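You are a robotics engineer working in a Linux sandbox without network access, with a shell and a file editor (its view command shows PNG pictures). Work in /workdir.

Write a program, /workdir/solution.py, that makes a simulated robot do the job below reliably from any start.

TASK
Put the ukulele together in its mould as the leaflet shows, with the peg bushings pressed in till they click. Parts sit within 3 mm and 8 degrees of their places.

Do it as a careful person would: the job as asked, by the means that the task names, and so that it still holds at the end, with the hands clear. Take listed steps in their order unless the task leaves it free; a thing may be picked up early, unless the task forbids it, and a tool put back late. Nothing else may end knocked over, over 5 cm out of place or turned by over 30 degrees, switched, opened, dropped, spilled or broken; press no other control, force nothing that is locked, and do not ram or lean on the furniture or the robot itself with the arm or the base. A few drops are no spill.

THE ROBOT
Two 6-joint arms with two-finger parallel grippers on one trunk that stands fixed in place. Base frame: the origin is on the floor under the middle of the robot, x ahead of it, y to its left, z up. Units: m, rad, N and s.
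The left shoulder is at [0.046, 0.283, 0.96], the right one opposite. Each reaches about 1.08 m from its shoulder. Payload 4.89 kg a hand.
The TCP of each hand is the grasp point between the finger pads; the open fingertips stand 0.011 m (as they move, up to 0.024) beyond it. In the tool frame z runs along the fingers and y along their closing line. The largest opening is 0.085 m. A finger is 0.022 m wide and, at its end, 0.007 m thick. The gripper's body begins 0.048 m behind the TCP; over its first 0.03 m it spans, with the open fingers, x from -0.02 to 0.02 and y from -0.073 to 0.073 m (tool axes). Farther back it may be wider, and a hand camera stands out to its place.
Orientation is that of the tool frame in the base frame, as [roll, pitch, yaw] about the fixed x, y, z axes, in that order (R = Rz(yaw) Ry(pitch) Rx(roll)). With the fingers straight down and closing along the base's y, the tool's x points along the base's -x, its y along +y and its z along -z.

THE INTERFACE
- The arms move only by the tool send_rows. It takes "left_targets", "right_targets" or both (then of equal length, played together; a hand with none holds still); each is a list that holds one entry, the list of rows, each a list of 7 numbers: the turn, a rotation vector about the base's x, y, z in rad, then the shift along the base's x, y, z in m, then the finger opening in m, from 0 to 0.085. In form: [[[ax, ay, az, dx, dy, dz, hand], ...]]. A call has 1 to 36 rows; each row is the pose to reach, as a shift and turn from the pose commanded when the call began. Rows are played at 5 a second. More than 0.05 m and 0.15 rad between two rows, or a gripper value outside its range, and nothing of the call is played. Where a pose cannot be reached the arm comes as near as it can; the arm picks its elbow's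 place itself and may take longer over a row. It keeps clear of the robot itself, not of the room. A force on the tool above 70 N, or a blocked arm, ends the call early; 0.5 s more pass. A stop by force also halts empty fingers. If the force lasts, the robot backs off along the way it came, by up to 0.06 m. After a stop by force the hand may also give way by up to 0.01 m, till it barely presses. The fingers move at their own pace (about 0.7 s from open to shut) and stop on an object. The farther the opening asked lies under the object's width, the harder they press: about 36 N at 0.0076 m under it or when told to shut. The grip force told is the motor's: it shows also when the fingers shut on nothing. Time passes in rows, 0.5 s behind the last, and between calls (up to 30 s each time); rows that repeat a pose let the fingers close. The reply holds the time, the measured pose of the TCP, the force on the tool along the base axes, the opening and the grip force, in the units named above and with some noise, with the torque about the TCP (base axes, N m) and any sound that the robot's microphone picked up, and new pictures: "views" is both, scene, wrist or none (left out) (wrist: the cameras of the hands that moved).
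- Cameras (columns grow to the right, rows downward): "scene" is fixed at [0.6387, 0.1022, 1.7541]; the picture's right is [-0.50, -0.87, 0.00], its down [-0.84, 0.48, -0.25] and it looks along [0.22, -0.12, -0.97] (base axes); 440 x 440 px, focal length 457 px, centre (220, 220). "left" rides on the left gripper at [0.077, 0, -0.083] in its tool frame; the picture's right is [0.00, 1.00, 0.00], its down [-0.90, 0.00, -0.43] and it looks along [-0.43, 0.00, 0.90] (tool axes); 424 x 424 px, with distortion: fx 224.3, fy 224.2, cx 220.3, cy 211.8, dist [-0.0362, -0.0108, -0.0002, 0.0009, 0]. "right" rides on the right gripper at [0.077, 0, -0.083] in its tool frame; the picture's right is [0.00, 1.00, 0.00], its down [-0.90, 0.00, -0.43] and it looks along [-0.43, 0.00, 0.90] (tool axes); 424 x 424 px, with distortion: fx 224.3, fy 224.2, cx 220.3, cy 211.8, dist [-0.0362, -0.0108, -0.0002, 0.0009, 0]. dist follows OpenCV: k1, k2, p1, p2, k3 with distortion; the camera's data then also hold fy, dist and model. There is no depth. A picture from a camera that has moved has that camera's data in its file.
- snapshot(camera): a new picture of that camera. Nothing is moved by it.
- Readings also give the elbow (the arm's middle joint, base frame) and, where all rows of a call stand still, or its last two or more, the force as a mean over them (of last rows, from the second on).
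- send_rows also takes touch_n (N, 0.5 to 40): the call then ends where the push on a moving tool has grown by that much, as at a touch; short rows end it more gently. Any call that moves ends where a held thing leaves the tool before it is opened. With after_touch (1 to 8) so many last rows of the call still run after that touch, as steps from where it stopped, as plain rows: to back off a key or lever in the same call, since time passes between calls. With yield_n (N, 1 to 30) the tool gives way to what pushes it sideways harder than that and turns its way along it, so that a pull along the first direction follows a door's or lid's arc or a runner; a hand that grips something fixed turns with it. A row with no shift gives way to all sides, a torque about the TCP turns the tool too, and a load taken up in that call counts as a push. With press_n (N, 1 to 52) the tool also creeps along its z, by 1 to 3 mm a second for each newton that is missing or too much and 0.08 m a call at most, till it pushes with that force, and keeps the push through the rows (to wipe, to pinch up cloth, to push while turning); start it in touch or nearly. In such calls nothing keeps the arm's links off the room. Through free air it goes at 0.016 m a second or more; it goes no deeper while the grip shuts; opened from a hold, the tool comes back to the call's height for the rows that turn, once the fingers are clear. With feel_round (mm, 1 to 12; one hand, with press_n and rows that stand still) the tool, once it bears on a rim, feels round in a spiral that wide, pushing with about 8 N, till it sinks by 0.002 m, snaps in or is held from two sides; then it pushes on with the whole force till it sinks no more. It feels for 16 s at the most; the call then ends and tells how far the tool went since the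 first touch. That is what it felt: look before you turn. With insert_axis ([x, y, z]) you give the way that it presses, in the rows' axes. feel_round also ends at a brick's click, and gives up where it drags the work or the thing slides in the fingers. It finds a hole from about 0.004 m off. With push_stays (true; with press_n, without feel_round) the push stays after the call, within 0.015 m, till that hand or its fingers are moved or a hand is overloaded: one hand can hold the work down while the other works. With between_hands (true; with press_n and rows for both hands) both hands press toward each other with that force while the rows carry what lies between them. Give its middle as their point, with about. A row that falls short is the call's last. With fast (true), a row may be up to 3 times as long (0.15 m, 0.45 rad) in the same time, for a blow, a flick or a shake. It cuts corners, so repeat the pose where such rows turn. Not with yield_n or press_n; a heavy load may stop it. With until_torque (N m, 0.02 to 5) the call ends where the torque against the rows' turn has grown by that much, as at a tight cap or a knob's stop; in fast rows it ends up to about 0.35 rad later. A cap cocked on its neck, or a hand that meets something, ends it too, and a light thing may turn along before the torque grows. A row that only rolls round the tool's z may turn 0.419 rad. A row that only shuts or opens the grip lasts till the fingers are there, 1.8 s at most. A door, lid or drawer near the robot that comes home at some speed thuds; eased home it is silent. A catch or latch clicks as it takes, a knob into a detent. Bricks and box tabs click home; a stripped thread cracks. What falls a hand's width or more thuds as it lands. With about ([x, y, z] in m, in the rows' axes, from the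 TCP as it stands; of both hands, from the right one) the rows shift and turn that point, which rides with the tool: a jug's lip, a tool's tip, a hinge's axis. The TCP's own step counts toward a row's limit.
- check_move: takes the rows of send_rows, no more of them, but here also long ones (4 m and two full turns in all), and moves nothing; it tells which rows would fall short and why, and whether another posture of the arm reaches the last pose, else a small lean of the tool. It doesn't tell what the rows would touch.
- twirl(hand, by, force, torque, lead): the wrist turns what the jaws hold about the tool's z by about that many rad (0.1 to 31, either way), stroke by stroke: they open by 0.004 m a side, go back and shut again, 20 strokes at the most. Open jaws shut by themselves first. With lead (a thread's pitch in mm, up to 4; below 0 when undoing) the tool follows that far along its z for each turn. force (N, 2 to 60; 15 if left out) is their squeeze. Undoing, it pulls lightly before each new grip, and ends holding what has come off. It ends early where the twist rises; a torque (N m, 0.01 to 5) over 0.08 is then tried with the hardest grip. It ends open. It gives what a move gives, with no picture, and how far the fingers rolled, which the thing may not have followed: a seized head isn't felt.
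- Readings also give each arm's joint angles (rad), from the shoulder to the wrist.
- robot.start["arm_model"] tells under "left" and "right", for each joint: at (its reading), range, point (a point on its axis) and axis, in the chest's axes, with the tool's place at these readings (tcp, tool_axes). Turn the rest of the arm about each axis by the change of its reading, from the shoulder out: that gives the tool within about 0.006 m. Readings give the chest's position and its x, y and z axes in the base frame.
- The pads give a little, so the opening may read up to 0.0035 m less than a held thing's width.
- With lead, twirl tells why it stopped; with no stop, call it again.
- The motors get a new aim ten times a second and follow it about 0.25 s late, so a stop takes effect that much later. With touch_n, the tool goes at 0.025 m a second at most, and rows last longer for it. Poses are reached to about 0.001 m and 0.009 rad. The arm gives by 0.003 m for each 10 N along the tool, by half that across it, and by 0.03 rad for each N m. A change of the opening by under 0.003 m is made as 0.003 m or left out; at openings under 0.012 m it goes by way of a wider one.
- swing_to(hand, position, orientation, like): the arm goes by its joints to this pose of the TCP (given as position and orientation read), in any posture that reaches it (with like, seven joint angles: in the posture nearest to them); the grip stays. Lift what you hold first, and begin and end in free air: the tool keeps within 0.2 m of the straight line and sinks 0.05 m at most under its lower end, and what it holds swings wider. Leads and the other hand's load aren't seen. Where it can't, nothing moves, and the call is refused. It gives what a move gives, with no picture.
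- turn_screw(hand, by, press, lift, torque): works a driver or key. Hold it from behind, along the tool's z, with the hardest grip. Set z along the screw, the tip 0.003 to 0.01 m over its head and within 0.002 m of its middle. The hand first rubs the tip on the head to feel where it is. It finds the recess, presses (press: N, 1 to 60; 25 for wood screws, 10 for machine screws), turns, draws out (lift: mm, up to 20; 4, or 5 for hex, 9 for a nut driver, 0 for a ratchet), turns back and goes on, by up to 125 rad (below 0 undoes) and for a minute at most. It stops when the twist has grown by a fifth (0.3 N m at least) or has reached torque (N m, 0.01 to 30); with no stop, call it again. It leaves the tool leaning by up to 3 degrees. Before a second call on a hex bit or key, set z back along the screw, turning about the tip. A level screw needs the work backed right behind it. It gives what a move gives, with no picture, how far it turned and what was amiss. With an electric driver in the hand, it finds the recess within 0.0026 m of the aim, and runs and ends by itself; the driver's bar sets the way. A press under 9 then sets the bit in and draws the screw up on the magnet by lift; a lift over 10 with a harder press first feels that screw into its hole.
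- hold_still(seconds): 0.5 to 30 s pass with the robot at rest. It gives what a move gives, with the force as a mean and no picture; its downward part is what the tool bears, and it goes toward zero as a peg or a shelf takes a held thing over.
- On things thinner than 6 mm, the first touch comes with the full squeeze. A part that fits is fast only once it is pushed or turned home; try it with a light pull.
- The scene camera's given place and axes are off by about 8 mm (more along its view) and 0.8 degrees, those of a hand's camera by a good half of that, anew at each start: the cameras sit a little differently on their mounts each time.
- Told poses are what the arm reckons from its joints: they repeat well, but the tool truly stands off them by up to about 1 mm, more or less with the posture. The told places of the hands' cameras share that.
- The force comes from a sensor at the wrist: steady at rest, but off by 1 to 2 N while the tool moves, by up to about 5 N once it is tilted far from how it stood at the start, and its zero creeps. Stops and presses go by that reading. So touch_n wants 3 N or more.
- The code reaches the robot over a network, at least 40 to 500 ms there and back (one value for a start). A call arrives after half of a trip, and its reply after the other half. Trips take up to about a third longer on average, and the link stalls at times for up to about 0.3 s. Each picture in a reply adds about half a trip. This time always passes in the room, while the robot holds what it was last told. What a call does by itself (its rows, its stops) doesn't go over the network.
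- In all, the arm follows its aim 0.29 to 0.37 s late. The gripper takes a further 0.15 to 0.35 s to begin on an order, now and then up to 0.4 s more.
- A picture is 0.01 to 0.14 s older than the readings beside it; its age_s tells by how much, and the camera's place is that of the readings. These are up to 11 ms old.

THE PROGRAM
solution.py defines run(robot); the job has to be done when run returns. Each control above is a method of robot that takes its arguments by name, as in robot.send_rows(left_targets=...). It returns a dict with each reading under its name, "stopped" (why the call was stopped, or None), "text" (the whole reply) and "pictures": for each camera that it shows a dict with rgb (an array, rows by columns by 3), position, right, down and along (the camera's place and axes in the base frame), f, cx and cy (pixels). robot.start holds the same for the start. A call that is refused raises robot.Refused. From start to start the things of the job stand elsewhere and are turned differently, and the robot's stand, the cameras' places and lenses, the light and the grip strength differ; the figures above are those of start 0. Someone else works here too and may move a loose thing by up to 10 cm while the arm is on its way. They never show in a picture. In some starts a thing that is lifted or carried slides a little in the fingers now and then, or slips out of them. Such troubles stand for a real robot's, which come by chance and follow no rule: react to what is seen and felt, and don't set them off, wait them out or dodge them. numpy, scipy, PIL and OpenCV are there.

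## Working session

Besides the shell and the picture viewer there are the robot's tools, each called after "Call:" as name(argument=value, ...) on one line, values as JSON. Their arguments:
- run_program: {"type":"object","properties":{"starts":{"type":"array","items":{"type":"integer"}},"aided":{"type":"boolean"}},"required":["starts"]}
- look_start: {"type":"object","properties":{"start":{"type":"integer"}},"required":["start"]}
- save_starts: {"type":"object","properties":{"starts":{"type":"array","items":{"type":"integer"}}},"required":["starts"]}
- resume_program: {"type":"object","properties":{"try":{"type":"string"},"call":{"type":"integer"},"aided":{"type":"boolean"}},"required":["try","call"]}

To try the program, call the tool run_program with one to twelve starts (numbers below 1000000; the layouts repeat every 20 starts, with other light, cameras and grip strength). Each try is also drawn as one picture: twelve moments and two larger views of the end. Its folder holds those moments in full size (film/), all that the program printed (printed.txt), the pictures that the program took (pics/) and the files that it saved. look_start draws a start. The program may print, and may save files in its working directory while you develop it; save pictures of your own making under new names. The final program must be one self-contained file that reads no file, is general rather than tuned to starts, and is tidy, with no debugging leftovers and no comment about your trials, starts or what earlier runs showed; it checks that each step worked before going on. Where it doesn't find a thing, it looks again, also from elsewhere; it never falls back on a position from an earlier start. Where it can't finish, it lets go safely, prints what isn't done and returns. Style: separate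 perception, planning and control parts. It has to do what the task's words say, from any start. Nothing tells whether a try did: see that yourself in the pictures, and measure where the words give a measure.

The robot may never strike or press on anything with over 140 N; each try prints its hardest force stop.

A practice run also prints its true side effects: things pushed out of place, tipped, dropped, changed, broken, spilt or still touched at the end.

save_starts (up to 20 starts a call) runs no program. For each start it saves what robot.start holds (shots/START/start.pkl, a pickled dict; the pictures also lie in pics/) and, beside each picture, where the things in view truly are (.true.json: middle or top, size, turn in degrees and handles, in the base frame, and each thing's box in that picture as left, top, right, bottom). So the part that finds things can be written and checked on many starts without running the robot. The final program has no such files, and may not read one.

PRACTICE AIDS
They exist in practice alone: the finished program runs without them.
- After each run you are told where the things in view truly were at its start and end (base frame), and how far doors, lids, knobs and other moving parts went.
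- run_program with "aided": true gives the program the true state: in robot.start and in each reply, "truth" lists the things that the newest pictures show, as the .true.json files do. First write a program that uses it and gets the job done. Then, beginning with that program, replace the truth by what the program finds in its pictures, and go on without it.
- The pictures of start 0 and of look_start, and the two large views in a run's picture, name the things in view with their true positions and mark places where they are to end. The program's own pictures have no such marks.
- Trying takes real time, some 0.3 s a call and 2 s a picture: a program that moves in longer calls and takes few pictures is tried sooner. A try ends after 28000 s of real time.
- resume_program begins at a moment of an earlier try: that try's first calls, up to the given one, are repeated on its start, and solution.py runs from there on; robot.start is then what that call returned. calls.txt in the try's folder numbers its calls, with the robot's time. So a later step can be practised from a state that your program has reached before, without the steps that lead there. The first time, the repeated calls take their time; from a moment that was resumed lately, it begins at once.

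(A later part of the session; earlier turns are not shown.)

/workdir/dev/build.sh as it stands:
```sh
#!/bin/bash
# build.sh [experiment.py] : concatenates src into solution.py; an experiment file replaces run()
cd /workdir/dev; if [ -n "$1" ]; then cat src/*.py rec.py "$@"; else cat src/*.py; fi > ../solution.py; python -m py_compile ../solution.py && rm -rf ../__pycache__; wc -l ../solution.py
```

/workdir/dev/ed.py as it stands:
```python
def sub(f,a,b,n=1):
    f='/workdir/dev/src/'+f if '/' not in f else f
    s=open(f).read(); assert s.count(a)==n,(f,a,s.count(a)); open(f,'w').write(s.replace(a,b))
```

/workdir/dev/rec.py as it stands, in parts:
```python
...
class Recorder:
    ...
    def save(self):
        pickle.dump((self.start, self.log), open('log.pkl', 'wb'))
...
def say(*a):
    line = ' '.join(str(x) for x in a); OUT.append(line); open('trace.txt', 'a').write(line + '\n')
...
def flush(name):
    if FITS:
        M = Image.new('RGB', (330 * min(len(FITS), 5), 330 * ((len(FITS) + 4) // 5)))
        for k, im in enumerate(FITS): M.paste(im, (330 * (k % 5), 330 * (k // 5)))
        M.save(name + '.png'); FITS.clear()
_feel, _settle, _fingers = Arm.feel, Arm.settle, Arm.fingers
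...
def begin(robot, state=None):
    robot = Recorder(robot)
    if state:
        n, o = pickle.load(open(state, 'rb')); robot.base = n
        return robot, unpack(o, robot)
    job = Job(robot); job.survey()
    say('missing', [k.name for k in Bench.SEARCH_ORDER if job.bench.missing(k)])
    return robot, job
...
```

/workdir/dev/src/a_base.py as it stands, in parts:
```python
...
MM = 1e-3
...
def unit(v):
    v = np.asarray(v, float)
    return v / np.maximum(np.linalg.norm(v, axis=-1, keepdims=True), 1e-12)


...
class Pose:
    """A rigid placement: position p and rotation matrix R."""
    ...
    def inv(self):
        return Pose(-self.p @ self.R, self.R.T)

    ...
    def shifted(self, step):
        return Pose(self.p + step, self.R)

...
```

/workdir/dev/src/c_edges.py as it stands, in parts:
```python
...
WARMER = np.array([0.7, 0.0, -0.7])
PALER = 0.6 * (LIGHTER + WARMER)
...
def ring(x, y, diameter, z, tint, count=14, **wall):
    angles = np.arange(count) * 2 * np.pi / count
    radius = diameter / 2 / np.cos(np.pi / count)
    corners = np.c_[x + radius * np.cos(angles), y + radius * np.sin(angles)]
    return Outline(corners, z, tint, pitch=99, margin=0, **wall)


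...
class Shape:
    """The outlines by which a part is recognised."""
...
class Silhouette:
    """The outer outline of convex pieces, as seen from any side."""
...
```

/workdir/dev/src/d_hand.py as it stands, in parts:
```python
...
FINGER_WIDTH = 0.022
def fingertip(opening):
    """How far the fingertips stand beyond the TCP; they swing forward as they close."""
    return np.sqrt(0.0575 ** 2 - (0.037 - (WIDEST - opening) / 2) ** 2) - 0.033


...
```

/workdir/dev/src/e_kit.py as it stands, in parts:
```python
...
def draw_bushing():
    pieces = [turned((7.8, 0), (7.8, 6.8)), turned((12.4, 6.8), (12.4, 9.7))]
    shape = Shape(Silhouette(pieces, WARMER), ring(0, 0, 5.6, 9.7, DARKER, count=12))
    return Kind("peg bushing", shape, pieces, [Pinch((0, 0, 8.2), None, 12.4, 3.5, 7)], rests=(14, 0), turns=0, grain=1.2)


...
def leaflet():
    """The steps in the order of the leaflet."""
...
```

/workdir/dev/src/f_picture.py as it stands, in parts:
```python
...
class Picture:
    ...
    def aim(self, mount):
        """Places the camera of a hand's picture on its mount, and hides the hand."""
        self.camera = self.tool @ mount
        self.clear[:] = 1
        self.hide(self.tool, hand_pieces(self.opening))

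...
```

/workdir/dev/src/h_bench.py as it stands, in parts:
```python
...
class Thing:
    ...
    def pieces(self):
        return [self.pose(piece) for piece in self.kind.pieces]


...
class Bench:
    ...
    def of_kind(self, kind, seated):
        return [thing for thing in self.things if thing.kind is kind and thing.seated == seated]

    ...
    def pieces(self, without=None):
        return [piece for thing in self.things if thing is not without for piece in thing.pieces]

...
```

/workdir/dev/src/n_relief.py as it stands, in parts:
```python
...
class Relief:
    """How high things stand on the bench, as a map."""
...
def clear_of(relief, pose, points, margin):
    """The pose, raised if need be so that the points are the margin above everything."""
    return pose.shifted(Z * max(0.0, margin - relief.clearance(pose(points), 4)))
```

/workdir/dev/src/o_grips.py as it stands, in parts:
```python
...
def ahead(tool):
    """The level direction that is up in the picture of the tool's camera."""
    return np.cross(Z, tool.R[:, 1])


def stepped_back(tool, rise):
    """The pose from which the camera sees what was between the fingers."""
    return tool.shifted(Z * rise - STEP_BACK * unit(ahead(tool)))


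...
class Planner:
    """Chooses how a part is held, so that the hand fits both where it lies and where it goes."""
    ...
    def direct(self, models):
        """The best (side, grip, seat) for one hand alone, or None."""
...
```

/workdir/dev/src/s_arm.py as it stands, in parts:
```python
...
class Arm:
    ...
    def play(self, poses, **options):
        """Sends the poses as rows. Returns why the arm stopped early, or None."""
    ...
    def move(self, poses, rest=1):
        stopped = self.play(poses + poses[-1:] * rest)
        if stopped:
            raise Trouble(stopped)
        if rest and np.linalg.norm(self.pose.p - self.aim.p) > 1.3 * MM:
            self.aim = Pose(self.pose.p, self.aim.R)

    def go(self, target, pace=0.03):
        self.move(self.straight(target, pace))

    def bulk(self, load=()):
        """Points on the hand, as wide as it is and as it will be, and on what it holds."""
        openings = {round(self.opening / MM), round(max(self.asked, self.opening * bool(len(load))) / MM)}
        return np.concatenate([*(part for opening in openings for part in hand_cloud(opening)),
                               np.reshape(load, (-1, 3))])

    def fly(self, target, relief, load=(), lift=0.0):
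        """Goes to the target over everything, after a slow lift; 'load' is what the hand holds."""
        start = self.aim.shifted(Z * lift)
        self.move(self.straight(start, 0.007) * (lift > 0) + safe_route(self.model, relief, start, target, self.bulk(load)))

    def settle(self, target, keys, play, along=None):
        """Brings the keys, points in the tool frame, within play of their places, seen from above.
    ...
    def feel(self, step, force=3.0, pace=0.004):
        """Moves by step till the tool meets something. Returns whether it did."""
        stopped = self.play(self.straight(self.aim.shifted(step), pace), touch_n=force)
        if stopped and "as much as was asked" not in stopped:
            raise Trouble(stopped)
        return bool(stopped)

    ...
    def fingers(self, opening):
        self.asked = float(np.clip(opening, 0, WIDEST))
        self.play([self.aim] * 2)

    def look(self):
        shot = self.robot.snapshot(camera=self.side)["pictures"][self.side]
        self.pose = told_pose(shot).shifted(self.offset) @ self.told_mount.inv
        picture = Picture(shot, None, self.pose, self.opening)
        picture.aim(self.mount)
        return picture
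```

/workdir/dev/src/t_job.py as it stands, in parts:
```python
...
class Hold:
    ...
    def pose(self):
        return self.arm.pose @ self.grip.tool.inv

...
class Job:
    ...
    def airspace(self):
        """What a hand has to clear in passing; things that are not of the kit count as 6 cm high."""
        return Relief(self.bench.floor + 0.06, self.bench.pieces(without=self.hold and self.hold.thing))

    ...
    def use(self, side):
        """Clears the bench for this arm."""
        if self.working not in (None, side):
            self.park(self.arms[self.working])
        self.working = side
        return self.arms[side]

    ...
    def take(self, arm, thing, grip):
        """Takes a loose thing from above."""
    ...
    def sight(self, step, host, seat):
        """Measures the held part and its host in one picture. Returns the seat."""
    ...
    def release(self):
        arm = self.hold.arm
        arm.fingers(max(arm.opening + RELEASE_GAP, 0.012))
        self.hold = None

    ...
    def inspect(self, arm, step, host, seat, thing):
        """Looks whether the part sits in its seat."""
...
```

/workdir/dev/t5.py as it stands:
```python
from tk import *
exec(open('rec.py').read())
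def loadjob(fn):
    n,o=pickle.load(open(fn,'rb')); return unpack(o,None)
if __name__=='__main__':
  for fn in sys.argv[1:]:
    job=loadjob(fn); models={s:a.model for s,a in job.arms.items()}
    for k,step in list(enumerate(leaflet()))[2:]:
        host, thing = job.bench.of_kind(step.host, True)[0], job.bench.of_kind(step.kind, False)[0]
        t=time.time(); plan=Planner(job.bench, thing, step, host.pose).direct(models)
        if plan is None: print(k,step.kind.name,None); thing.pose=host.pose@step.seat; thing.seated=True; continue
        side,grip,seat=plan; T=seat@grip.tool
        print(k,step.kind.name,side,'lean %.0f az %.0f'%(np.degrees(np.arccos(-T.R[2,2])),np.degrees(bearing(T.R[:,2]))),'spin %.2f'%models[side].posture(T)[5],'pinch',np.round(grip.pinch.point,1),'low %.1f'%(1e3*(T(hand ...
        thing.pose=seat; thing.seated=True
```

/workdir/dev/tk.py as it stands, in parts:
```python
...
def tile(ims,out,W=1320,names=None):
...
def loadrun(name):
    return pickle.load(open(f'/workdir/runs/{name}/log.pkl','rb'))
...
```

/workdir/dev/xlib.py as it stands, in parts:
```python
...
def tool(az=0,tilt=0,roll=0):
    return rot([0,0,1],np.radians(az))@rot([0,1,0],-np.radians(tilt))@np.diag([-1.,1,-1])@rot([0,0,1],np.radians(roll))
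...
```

View /workdir/runs/016_start22/film.png

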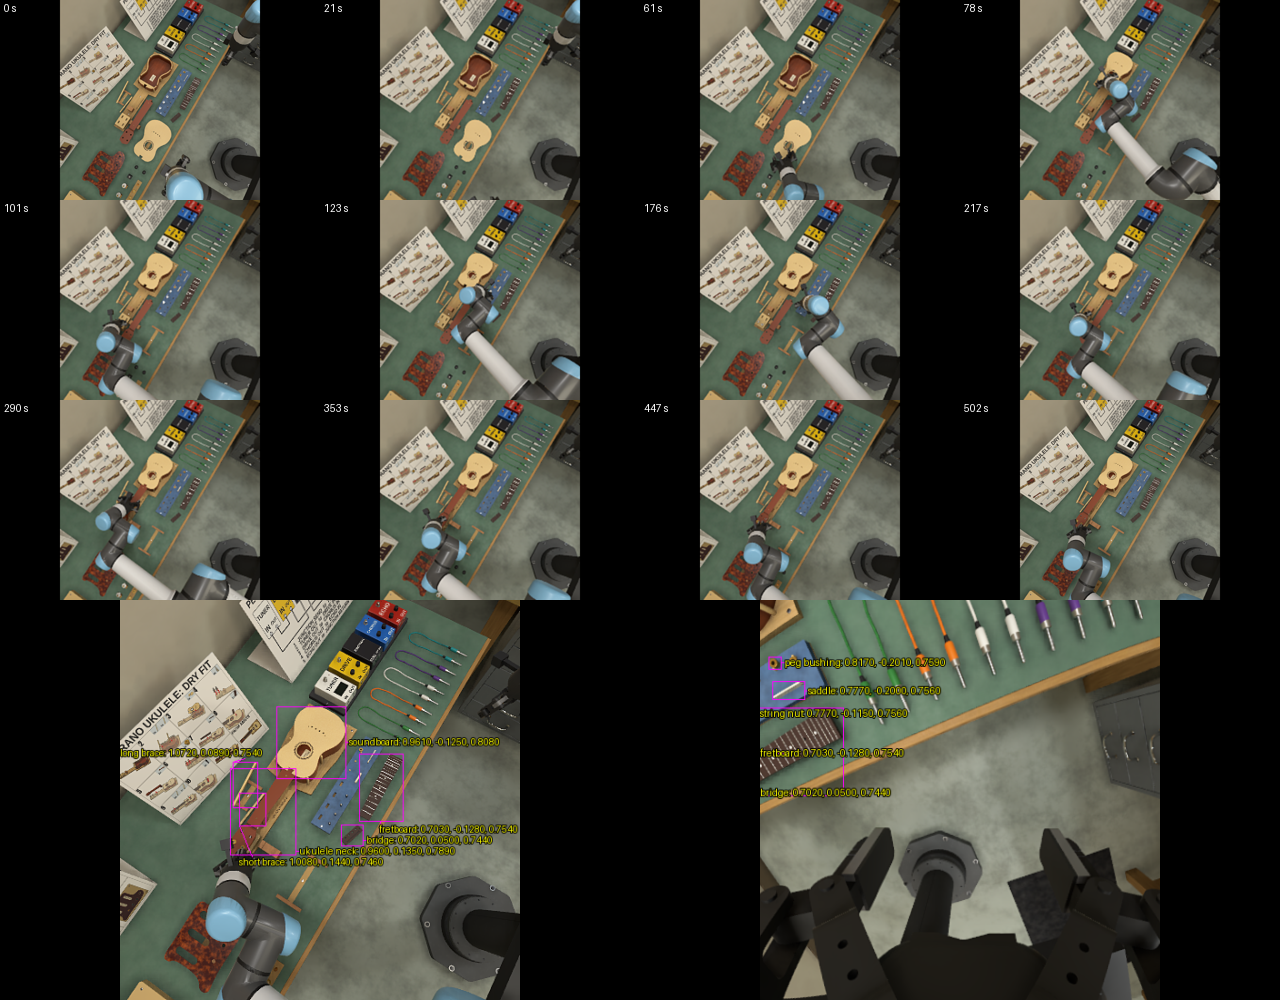

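View /workdir/runs/016_start22/fit08.png

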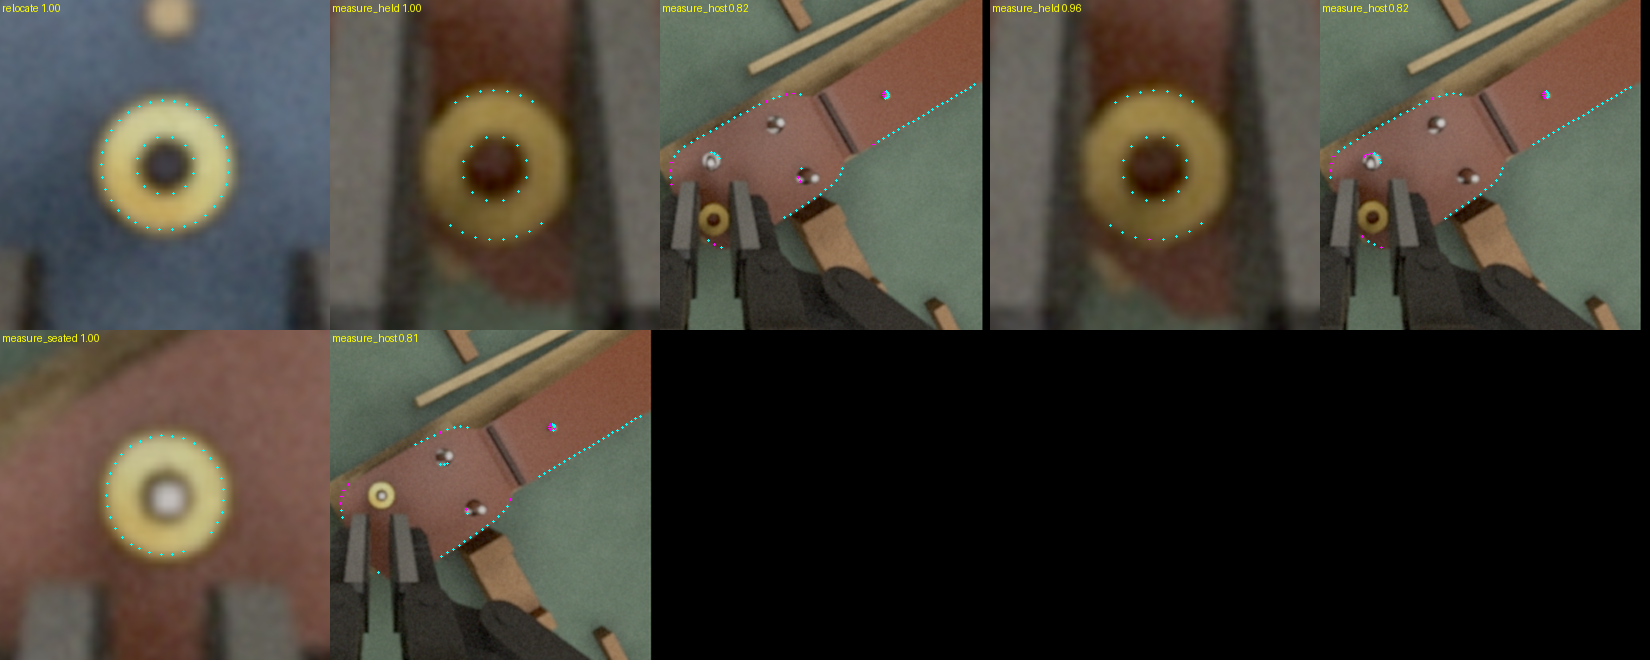

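```bash
cd /workdir; cat shots/0/pics/000_left.true.json | head -c 1200; echo; cd dev; cat > q1.py <<'E'
from tk import *
start,log=loadrun('016_start22')
m,kw,r=log[151]; print(r.keys()); print(r['text'])
E
python q1.py; ls ../start0
```

```text
{"time_s": 0.0, "things": [{"name": "short brace", "centre": [1.025, 0.117, 0.754], "size": [0.007, 0.122, 0.012], "yaw": 1.0, "tilt": 0, "foot_top_z": [0.748, 0.759], "box": [154, 311, 201, 317]}, {"name": "long brace", "centre": [1.074, 0.113, 0.754], "size": [0.007, 0.158, 0.012], "yaw": 5.0, "tilt": 0, "foot_top_z": [0.748, 0.76], "box": [149, 322, 206, 331]}, {"name": "soundboard", "centre": [0.757, 0.241, 0.756], "size": [0.24, 0.164, 0.007], "yaw": -90.0, "tilt": 0, "foot_top_z": [0.752, 0.759], "box": [168, 189, 283, 258]}, {"name": "ukulele neck", "centre": [0.885, 0.194, 0.768], "size": [0.301, 0.057, 0.056], "yaw": -90.0, "tilt": 0, "foot_top_z": [0.74, 0.796], "box": [143, 265, 270, 292]}, {"name": "fretboard", "centre": [0.701, -0.131, 0.754], "size": [0.229, 0.047, 0.005], "yaw": -90.0, "tilt": 0, "foot_top_z": [0.752, 0.757], "box": [-8, 191, 101, 213]}, {"name": "bridge", "centre": [0.699, 0.05, 0.744], "size": [0.024, 0.07, 0.008], "yaw": 20.0, "tilt": 0, "foot_top_z": [0.74, 0.749], "box": [114, 188, 150, 210]}, {"name": "tuning peg", "centre": [0.813, 0.055, 0.769], "size": [0.016, 0.013, 0.051], "yaw": -90.0, "tilt": 0, "foot_top_z": [0.744, 0.795], "box": [137,
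dict_keys(['stopped', 'text', 't', 'left_position', 'left_orientation', 'left_force', 'left_torque', 'left_gripper_width', 'left_gripper_force', 'left_joint angles', 'left_elbow', 'right_position', 'right_orientation', 'right_force', 'right_torque', 'right_gripper_width', 'right_gripper_force', 'right_joint angles', 'right_elbow', "left joints allow a turn about the tool's z of", 'chest position', 'chest axes', 'pictures'])
t: 400.8
left_position: [0.9751, 0.2581, 0.8332]
left_orientation: [3.138, -0.447, -0.53]
left_force: [-1.0, -0.7, 19.2]
left_torque: [0.08, 0.17, 0.1]
left_gripper_width: 0.0079
left_gripper_force: 2.8
left_joint angles: [-0.031, 1.056, 0.0, 0.925, 2.363, 1.335, 2.625]
left_elbow: [0.43, 0.425, 1.1699]
right_position: [0.5539, -0.3987, 0.984]
right_orientation: [-3.142, -0.171, -0.379]
right_force: [1.0, 0.6, -0.4]
right_torque: [-0.09, 0.12, -0.01]
right_gripper_width: 0.0852
right_gripper_force: 0.0
right_joint angles: [-0.216, -0.021, 0.0, 2.068, 2.213, 1.599, -2.981]
right_elbow: [0.0531, -0.4111, 1.385]
left joints allow a turn about the tool's z of: [5.585, -0.349]
chest position: [-0.0006, -0.0002, 0.9601]
chest axes: [[1.0, 0.0, 0.0006], [0.0, 1.0, 0.0002], [-0.0006, -0.0002, 1.0]]
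pics
```

```bash
cd /workdir/dev; cat > x4.py <<'E'
def run(robot):
    robot, job = begin(robot, '/workdir/runs/016_start22/state08.pkl')
    try:
      for k in (8, 9, 10):
        step = leaflet()[k]
        host, thing = job.bench.of_kind(step.host, True)[0], job.bench.of_kind(step.kind, False)[0]
        side, grip, seat = Planner(job.bench, thing, step, host.pose).direct({side: arm.model for side, arm in job.arms.items()})
        arm = job.use(side); job.take(arm, thing, grip)
        relief = Relief(job.bench.floor, job.bench.pieces(without=thing)); hover = (step.entry + 2.5) * MM
        view = clear_of(relief, stepped_back(seat @ job.hold.grip.tool, hover), arm.bulk(job.hold.load), 5 * MM)
        arm.fly(view, job.airspace(), job.hold.load, lift=0.014)
        seat = job.sight(step, host, seat)
        over = (seat @ job.hold.grip.tool).shifted(Z * hover)
        arm.go(over); arm.settle(over, job.hold.grip.tool.inv(np.zeros((1,3))), .25*MM)
        gap = lambda: (job.hold.pose.p - seat.p)*1e3
        arm.feel(-Z * (hover + 1.5 * MM), force=4, pace=0.002); say('gap', gap()); arm.look()
        for n in (8, 14, 20):
            arm.play([arm.aim]*8, press_n=n, insert_axis=[0,0,-1]); say('press', n, gap(), arm.force, arm.opening)
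            if gap()[2] < 3.5: break
        arm.look()
        if gap()[2] > 3.5:
            arm.play([arm.aim]*2, press_n=15, feel_round=3, insert_axis=[0,0,-1]); say('round', gap(), arm.force, arm.opening)
        arm.look()
        job.release(); thing.pose, thing.seated = seat, True
        R = (seat @ grip.tool).R
        arm.go(Pose(arm.pose.p + Z*0.012, R)); arm.fingers(0.018)
        edge = np.array([-np.sign(R[2, 0]) * (FINGER_WIDTH / 2), 0, fingertip(0.018)])
        height = lambda: (arm.pose(edge) - seat.p)*1e3
        at = lambda side, z: Pose(seat(Z*z*MM) - R @ edge + R[:,1]*side*MM, R)
        arm.go(at(0, 14)); arm.feel(-Z*0.012); say('head top', height())
        arm.go(at(0, 18)); arm.go(at(5.6, 18)); arm.look(); arm.feel(-Z*0.012); say('flange top', height())
        for n in (12, 20, 28, 36, 44):
            arm.play([arm.aim]*10, press_n=n, insert_axis=[0,0,-1]); say('press', n, height(), arm.force, arm.opening, arm.reply['left_gripper_force'])
        arm.look()
        arm.go(at(5.6, 22)); arm.go(at(5.6, 14)); arm.feel(-Z*0.012); say('flange top', height()); arm.go(at(0, 25))
        job.inspect(arm, step, host, seat, thing)
    except Exception: traceback.print_exc()
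    flush('fit'); robot.save()
E
./build.sh x4.py
```

```text
1754 ../solution.py
```

Call:
resume_program(try="016_start22", call=128)

```text
start 22: the program ran to its end; ended at 378 s after 43 calls; force stops 0; side effects: none; picture: runs/017_start22/film.png
truly, at the start (base frame, m): short brace middle [1.008, 0.144, 0.746], turned -3.0 degrees; long brace middle [1.072, 0.089, 0.754], turned 8.0 degrees; soundboard middle [0.752, 0.24, 0.756], turned -94.0 degrees; ukulele neck middle [0.885, 0.194, 0.768], turned -90.0 degrees; fretboard middle [0.703, -0.128, 0.754], turned -87.0 degrees; bridge middle [0.702, 0.05, 0.744], turned -17.0 degrees; tuning peg middle [0.813, 0.055, 0.769], turned -90.0 degrees; bridge pin middle [0.777, 0.06, 0.759], turned -90.0 degrees; tuning peg middle [0.813, 0.013, 0.769], turned -90.0 degrees; tuning peg middle [0.813, -0.029, 0.769], turned -90.0 degrees; tuning peg middle [0.813, -0.071, 0.769], turned -90.0 degrees; string nut middle [0.777, -0.115, 0.756], turned 0.0 degrees; saddle middle [0.777, -0.2, 0.756], turned 0.0 degrees; peg bushing middle [0.806, -0.11, 0.759], turned -84.0 degrees; peg bushing middle [0.806, -0.157, 0.759], turned -111.0 degrees; peg bushing middle [0.817, -0.201, 0.759], turned -93.0 degrees
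truly, at the end (base frame, m): short brace middle [1.008, 0.144, 0.746], turned -3.0 degrees; long brace middle [1.072, 0.089, 0.754], turned 8.0 degrees; soundboard middle [0.961, -0.125, 0.808], turned -90.0 degrees; ukulele neck middle [0.959, 0.133, 0.783], turned -90.0 degrees; fretboard middle [0.703, -0.128, 0.754], turned -87.0 degrees; bridge middle [0.702, 0.05, 0.744], turned -17.0 degrees; bridge pin middle [0.777, -0.008, 0.759], turned -90.0 degrees; bridge pin middle [0.777, -0.042, 0.759], turned -90.0 degrees; string nut middle [0.777, -0.115, 0.756], turned 0.0 degrees; saddle middle [0.777, -0.2, 0.756], turned 0.0 degrees; peg bushing middle [0.806, -0.157, 0.759], turned -111.0 degrees; peg bushing middle [0.817, -0.201, 0.759], turned -93.0 degrees; peg bushing middle [0.804, -0.231, 0.759], turned -97.0 degrees; green plug middle [0.715, -0.308, 0.746], turned 90.0 degrees; green patch lead middle [0.828, -0.331, 0.743]; green plug middle [0.715, -0.352, 0.746], turned 90.0 degrees
Traceback (most recent call last):
  File "solution.py", line 1724, in run
    arm = job.use(side); job.take(arm, thing, grip)
                         ~~~~~~~~^^^^^^^^^^^^^^^^^^
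  File "solution.py", line 1512, in take
    self.look_closely(arm, thing, thing.pose @ grip.tool)
    ~~~~~~~~~~~~~~~~~^^^^^^^^^^^^^^^^^^^^^^^^^^^^^^^^^^^^
  File "solution.py", line 1506, in look_closely
    raise Lost(f"the {thing.kind.name} has moved")
<run_path>.Lost: the peg bushing has moved
```

```bash
cd /workdir; cut -c1-220 runs/017_start22/trace.txt; cd dev;  cat > q1.py <<'E'
from tk import *
start,log=loadrun('017_start22')
ims=[]
for i,(m,kw,r) in enumerate(log):
    if m=='snapshot':
        im=Image.fromarray((255*(np.array(r['pictures']['left']['rgb'])/255)**.7).astype(np.uint8)).crop((150,190,290,330)).resize((420,420),Image.BICUBIC); ims.append(im)
tile(ims,'a',1680)
E
python q1.py
```

```text
   relocate [-0.01 -0.08  0.11 -0.02 -0.02  0.  ] sd [0.09 0.09 0.42 1.74 1.75 0.  ] m1.00 n45
   feel 4 asked -9.9 went [ -0.1   0.6 -10. ] False F [ 0.7 -0.4  0. ] w 0.0199
   fingers 0.0 12.7 F [ 1.  -0.4  0.2]
   measure_held [ 0.57 -0.08 -0.02  0.03 -1.38  0.03] sd [ 0.14  0.11  0.39  8.71 13.84  8.72] m0.96 n27
   measure_host [-0.85  0.25  0.15 -0.01 -0.22  1.64] sd [0.17 0.11 0.31 2.59 2.49 1.46] m0.78 n76
   settle 4 [-0.04  0.28  0.17]
   feel 4 asked -23.6 went [  0.3  -0.3 -16. ] True F [ 0.7 -0.9  1.5] w 0.0127
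gap [ 0.26 -0.02  6.27]
press 8 [ 0.8  -0.04  6.08] [ 0.3 -0.7  7.2] 0.0127
press 14 [ 0.98 -0.14  5.99] [ 0.6 -0.2 13.4] 0.0127
press 20 [ 1.19 -0.14  5.89] [-0.4  0.  19.1] 0.0127
   ! the left tool went since the first touch: [-0.0026, 0.0025, -0.0037] stopped in row 2 (left hand): it sank and bears again, or is held from two sides; the commanded pose is now the measured one
round [-1.6   2.33  2.18] [ 0.8 -2.4  2.4] 0.0127
   fingers 18.7 18.4 F [ 0.8 -0.4  0.9]
   fingers 18.0 18.4 F [ 0.8 -0.7  0.4]
   feel 3.0 asked -12.0 went [ 0.2  0.  -7.7] True F [ 0.9 -0.6  1.5] w 0.0184
head top [-0.04  0.54  5.6 ]
   feel 3.0 asked -12.0 went [-1.26 -0.05 -7.71] True F [ 0.9 -1.   1.7] w 0.0184
flange top [-3.32 -4.61 10.  ]
press 12 [-2.4  -4.25  8.71] [ 1.  -0.7 11.6] 0.0187 0.1
press 20 [-1.15 -3.24  7.52] [ 2.5  1.1 18.7] 0.0192 1.9
press 28 [ 0.91 -0.43  5.43] [ 6.6  5.  28.7] 0.0211 6.1
press 36 [ 1.15 -0.31  5.23] [ 5.5  5.  36.2] 0.0211 6.6
press 44 [ 1.57 -0.25  5.04] [ 4.8  5.3 43.8] 0.0216 7.2
   ! heard: snap
   feel 3.0 asked -12.0 went [-0.3 -0.1  0.3] True F [2.3 0.4 2.8] w 0.0187
flange top [-4.74 -6.15  8.8 ]
   measure_seated [-1.43  0.32  0.12 -0.09 -0.11  0.  ] sd [0.1  0.1  0.47 5.23 5.23 0.  ] m1.00 n33
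   measure_host [-0.05 -0.86  0.24 -0.02 -0.04  1.74] sd [0.21 0.2  0.36 2.6  2.54 1.81] m0.80 n66
   relocate [ 0.12 -0.26 -0.    0.    0.    0.  ] sd [0.17 0.17 0.43 1.75 1.75 0.  ] m0.48 n44
```

View /workdir/v/a.png

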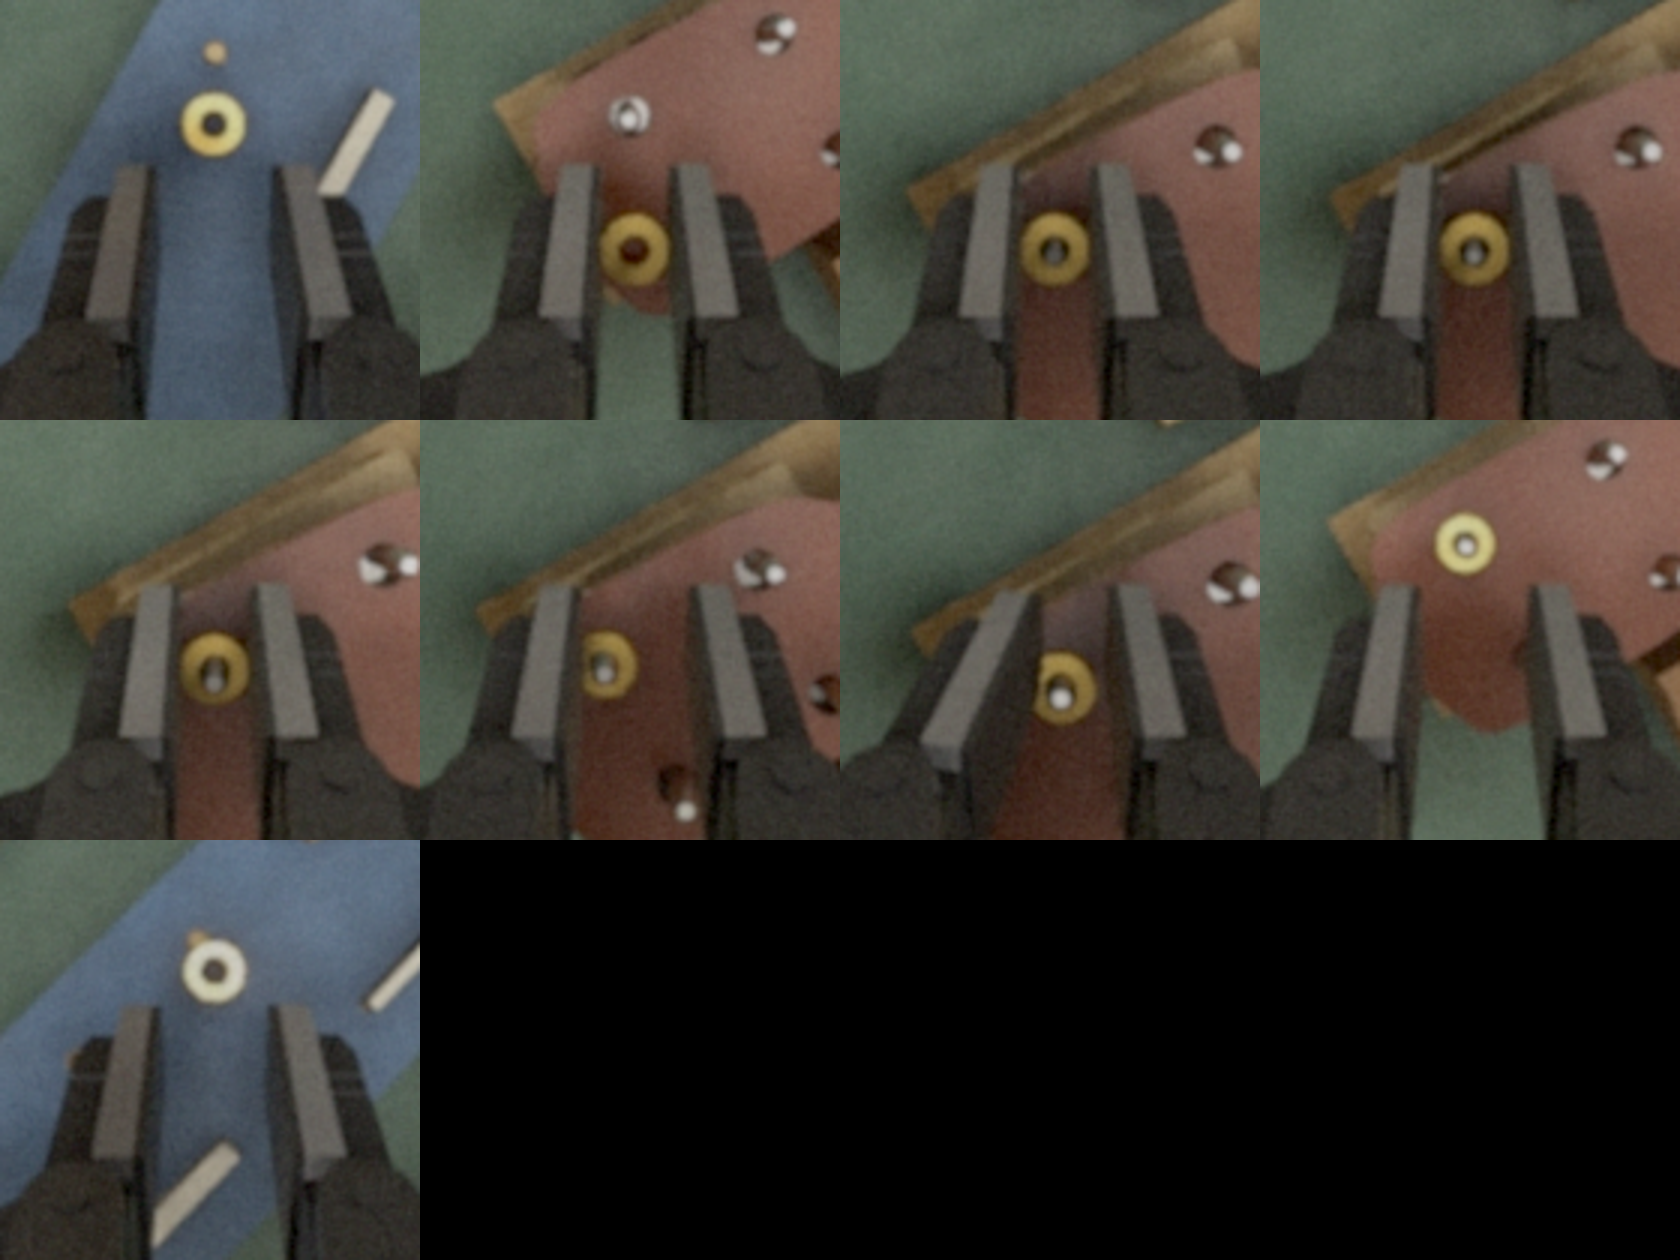

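```bash
cd /workdir/dev; cat > q1.py <<'E'
from tk import *
start,log=loadrun(sys.argv[1]); a,b=int(sys.argv[2]),int(sys.argv[3]); s=sys.argv[4] if len(sys.argv)>4 else 'left'
for i,(m,kw,r) in enumerate(log):
    if a<=i<=b and m=='send_rows' and s+'_targets' in kw:
        rows=np.array(kw[s+'_targets'][0])
        print(i,len(rows),'t',r['t'],np.array(r[s+'_position'])*1e3,r[s+'_orientation'],r[s+'_force'],r[s+'_gripper_width'],r[s+'_gripper_force'],'rows',rows[-1,3:]*1e3,kw.get('press_n',''),kw.get('touch_n',''),(r['stopped'] or '')[:30],r.get('heard',''))
E
python q1.py 017_start22 10 40
```

```text
10 2 t 314.7 [973.9 258.2 852. ] [3.128, -0.445, -0.515] [0.7, -0.2, 0.7] 0.0127 38.1 rows [ 0.01 -0.12 -0.02  0.  ]    
11 2 t 315.9 [973.9 258.1 851.8] [3.128, -0.445, -0.515] [0.5, -0.2, 0.7] 0.0127 37.9 rows [ 0.01 -0.08 -0.07  0.  ]    
12 12 t 318.7 [974.2 257.8 835.8] [3.128, -0.445, -0.515] [0.7, -0.9, 1.5] 0.0127 37.6 rows [  0.    0.  -23.6   0. ]  4 stopped in row 11 (left hand): 
14 8 t 321.2 [974.6 257.8 835.6] [3.13, -0.449, -0.515] [0.3, -0.7, 7.2] 0.0127 37.5 rows [0. 0. 0. 0.] 8   
15 8 t 323.6 [974.6 257.7 835.5] [3.133, -0.454, -0.516] [0.6, -0.2, 13.4] 0.0127 37.6 rows [0. 0. 0. 0.] 14   
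16 8 t 325.9 [974.7 257.7 835.4] [3.135, -0.457, -0.519] [-0.4, 0.0, 19.1] 0.0127 37.7 rows [0. 0. 0. 0.] 20   
18 2 t 340.9 [972.1 260.2 831.7] [3.13, -0.452, -0.506] [0.8, -2.4, 2.4] 0.0127 37.9 rows [0. 0. 0. 0.] 15  stopped in row 2 (left hand):  
20 2 t 342.6 [971.9 260.4 831.1] [3.13, -0.45, -0.506] [0.8, -0.4, 0.9] 0.0184 0.1 rows [ 0.   0.   0.  18.7]    
21 2 t 343.8 [971.8 260.7 842.5] [-3.138, -0.449, -0.524] [1.0, -0.9, 0.4] 0.0184 0.0 rows [-0.2  0.2 11.4 18.7]    
22 2 t 344.9 [971.8 260.8 842.5] [-3.138, -0.449, -0.524] [0.8, -0.7, 0.4] 0.0184 0.1 rows [ 0.  0.  0. 18.]    
23 2 t 346.1 [974.5 257.6 837.9] [-3.138, -0.449, -0.524] [0.6, -0.7, 0.8] 0.0184 0.1 rows [ 2.71 -3.33 -4.5  18.  ]    
24 4 t 347.7 [974.7 257.6 830.2] [-3.14, -0.449, -0.522] [0.9, -0.6, 1.5] 0.0184 0.3 rows [  0.   0. -12.  18.]  3.0 stopped in row 4 (left hand):  
25 2 t 348.8 [974.6 257.8 842.2] [-3.138, -0.449, -0.524] [0.4, -0.3, -0.5] 0.0184 0.2 rows [-0.   -0.01 12.4  18.  ]    
26 2 t 350.0 [971.6 252.5 842.4] [-3.138, -0.449, -0.524] [1.0, 0.0, 0.3] 0.0184 0.0 rows [-2.78 -4.86 -0.01 18.  ]    
28 4 t 351.8 [971.4 252.4 834.6] [-3.138, -0.449, -0.524] [0.9, -1.0, 1.7] 0.0184 0.4 rows [  0.   0. -12.  18.]  3.0 stopped in row 4 (left hand):  
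29 10 t 354.6 [972.1 252.7 833.3] [-3.131, -0.455, -0.527] [1.0, -0.7, 11.6] 0.0187 0.1 rows [ 0.  0.  0. 18.] 12   
30 10 t 357.3 [973.1 253.6 832.1] [-3.122, -0.461, -0.529] [2.5, 1.1, 18.7] 0.0192 1.9 rows [ 0.  0.  0. 18.] 20   
31 10 t 360.1 [974.9 256.4 830. ] [-3.116, -0.469, -0.532] [6.6, 5.0, 28.7] 0.0211 6.1 rows [ 0.  0.  0. 18.] 28   
32 10 t 362.9 [975.  256.6 829.8] [-3.116, -0.475, -0.532] [5.5, 5.0, 36.2] 0.0211 6.6 rows [ 0.  0.  0. 18.] 36   
33 10 t 365.6 [975.3 256.7 829.6] [-3.115, -0.48, -0.532] [4.8, 5.3, 43.8] 0.0216 7.2 rows [ 0.  0.  0. 18.] 44   
35 2 t 366.9 [970.5 250.7 832.6] [-3.138, -0.445, -0.524] [5.7, 3.3, 22.7] 0.0196 3.5 rows [-3.48 -4.5  16.98 18.  ]    
36 2 t 368.1 [970.7 251.  833.1] [3.136, -0.438, -0.52] [4.7, 1.4, 15.0] 0.0192 2.1 rows [ 1.33  1.51  5.98 18.  ]    
37 4 t 369.3 [970.4 250.9 833.4] [3.135, -0.436, -0.519] [2.3, 0.4, 2.8] 0.0187 1.2 rows [  0.   0. -12.  18.]  3.0 stopped in row 3 (left hand):  snap
38 2 t 370.5 [972.7 255.6 848.4] [3.119, -0.428, -0.512] [0.7, -0.6, 0.4] 0.0184 0.0 rows [ 3.9   6.05 16.2  18.  ]    
39 5 t 372.3 [953.8 266.8 856. ] [3.119, -0.428, -0.512] [1.1, -0.5, 0.6] 0.0184 0.0 rows [-19.09  10.93   7.41  18.  ]    
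```

```bash
cd /workdir/dev; python - <<'E'
from ed import sub
sub('e_kit.py','Shape(Silhouette(pieces, WARMER), ring(0, 0, 5.6','Shape(Silhouette(pieces, PALER), ring(0, 0, 5.6')
E
cat > x4.py <<'E'
def run(robot):
    robot, job = begin(robot, '/workdir/runs/016_start22/state08.pkl')
    try:
      for k in (8, 9, 10, 11):
        step = leaflet()[k]; say('STEP', k, robot.n)
        host, thing = job.bench.of_kind(step.host, True)[0], job.bench.of_kind(step.kind, False)[0]
        side, grip, seat = Planner(job.bench, thing, step, host.pose).direct({side: arm.model for side, arm in job.arms.items()})
        arm = job.use(side); job.take(arm, thing, grip)
        relief = Relief(job.bench.floor, job.bench.pieces(without=thing)); hover = (step.entry + 2.5) * MM
        view = clear_of(relief, stepped_back(seat @ job.hold.grip.tool, hover), arm.bulk(job.hold.load), 5 * MM)
        arm.fly(view, job.airspace(), job.hold.load, lift=0.014)
        seat = job.sight(step, host, seat)
        over = (seat @ job.hold.grip.tool).shifted(Z * hover)
        arm.go(over); arm.settle(over, job.hold.grip.tool.inv(np.zeros((1,3))), .4*MM)
        gap = lambda: (job.hold.pose.p - seat.p)*1e3
        base = (seat @ job.hold.grip.tool).shifted(Z * 8.5*MM); arm.go(base, 0.004)
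        A, B = unit(ahead(base)), base.R[:,1]; found = None
        for a, b in [(0,0)] + [(r*np.cos(t), r*np.sin(t)) for r, n in ((.6,6),(1.2,9)) for t in np.arange(n)*2*np.pi/n]:
            arm.go(Pose(np.r_[arm.aim.p[:2], base.p[2]], arm.aim.R)); arm.move([base.shifted(2*MM*B), base.shifted((a*A+b*B)*MM)], rest=0); g0 = gap()
            _feel(arm, -Z*6.5*MM, force=4, pace=0.002); g = gap(); say('  scan %.2f %.2f -> %.2f %.2f z %.1f' % (g0@A, g0@B, g@A, g@B, g[2]))
            if g[2] < 5: found = (a,b)
        if gap()[2] > 5 and found:
          for _ in range(6):
            a,b = found; arm.go(Pose(np.r_[arm.aim.p[:2], base.p[2]], arm.aim.R)); arm.move([base.shifted(2*MM*B), base.shifted((a*A+b*B)*MM)], rest=0); _feel(arm, -Z*6.5*MM, force=4, pace=0.002)
            if gap()[2] < 5: break
        if gap()[2] > 5:
            arm.play([arm.aim]*2, press_n=10, feel_round=3, insert_axis=[0,0,-1]); say('round', gap(), arm.force, arm.opening)
        job.release(); thing.pose, thing.seated = seat, True
        R = arm.aim.R
        edge = np.array([-np.sign(R[2, 0]) * (FINGER_WIDTH / 2), 0, fingertip(0.0124)])
        height = lambda: (arm.pose(edge) - seat.p)*1e3
        at = lambda back, z: Pose(seat(Z*z*MM) - R @ edge - A*back*MM, R)
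        arm.go(at(1.5, 8.5)); arm.feel(-Z*0.006); top = height()[2]; say('head top', height())
        if k < 10:
            arm.go(at(1.5, top + 2.2)); arm.fingers(0); say('pinch', height())
        else:
            arm.go(at(0, 16)); arm.fingers(0.0075); arm.feel(-Z*0.009); say('flange top', height())
        keep = arm.aim
        for n in (6, 10, 14, 18, 22, 26, 32, 40, 1):
            arm.play([arm.aim]*7, press_n=n, insert_axis=[0,0,-1]); say('press', n, height(), arm.force, arm.opening, arm.reply['left_gripper_force'], arm.reply.get('heard'))
        arm.aim = Pose(np.r_[keep.p[:2], arm.pose.p[2]], keep.R)
        arm.fingers(0.018); arm.go(at(5.6, 25)); say('lag', (arm.pose.p - at(5.6,25).p)*1e3)
        job.inspect(arm, step, host, seat, thing)
    except Exception: traceback.print_exc()
    flush('fit'); robot.save()
E
./build.sh x4.py
```

```text
1761 ../solution.py
```

Call:
resume_program(try="016_start22", call=128)

```text
start 22: the program ran to its end; ended at 830 s after 323 calls; force stops 0; side effects: none; picture: runs/018_start22/film.png
truly, at the start (base frame, m): short brace middle [1.008, 0.144, 0.746], turned -3.0 degrees; long brace middle [1.072, 0.089, 0.754], turned 8.0 degrees; soundboard middle [0.752, 0.24, 0.756], turned -94.0 degrees; ukulele neck middle [0.885, 0.194, 0.768], turned -90.0 degrees; fretboard middle [0.703, -0.128, 0.754], turned -87.0 degrees; bridge middle [0.702, 0.05, 0.744], turned -17.0 degrees; tuning peg middle [0.813, 0.055, 0.769], turned -90.0 degrees; bridge pin middle [0.777, 0.06, 0.759], turned -90.0 degrees; tuning peg middle [0.813, 0.013, 0.769], turned -90.0 degrees; tuning peg middle [0.813, -0.029, 0.769], turned -90.0 degrees; tuning peg middle [0.813, -0.071, 0.769], turned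 -90.0 degrees; string nut middle [0.777, -0.115, 0.756], turned 0.0 degrees; saddle middle [0.777, -0.2, 0.756], turned 0.0 degrees; peg bushing middle [0.806, -0.11, 0.759], turned -84.0 degrees; peg bushing middle [0.806, -0.157, 0.759], turned -111.0 degrees; peg bushing middle [0.817, -0.201, 0.759], turned -93.0 degrees
truly, at the end (base frame, m): short brace middle [1.008, 0.144, 0.746], turned -3.0 degrees; long brace middle [1.072, 0.089, 0.754], turned 8.0 degrees; soundboard middle [0.961, -0.125, 0.808], turned -90.0 degrees; ukulele neck middle [0.96, 0.134, 0.783], turned -90.0 degrees; fretboard middle [0.703, -0.128, 0.754], turned -87.0 degrees; bridge middle [0.702, 0.05, 0.744], turned -17.0 degrees; tuning peg middle [0.975, 0.257, 0.791], turned -90.0 degrees; bridge pin middle [0.777, 0.06, 0.759], turned -90.0 degrees; tuning peg middle [0.975, 0.22, 0.791], turned -90.0 degrees; tuning peg middle [0.945, 0.22, 0.791], turned -90.0 degrees; tuning peg middle [0.945, 0.257, 0.791], turned 90.0 degrees; string nut middle [0.777, -0.115, 0.756], turned 0.0 degrees; saddle middle [0.777, -0.2, 0.756], turned 0.0 degrees; peg bushing middle [0.975, 0.257, 0.802], turned -58.0 degrees; peg bushing middle [0.945, 0.257, 0.804], turned -120.0 degrees; peg bushing middle [0.945, 0.22, 0.804], turned -65.0 degrees
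```

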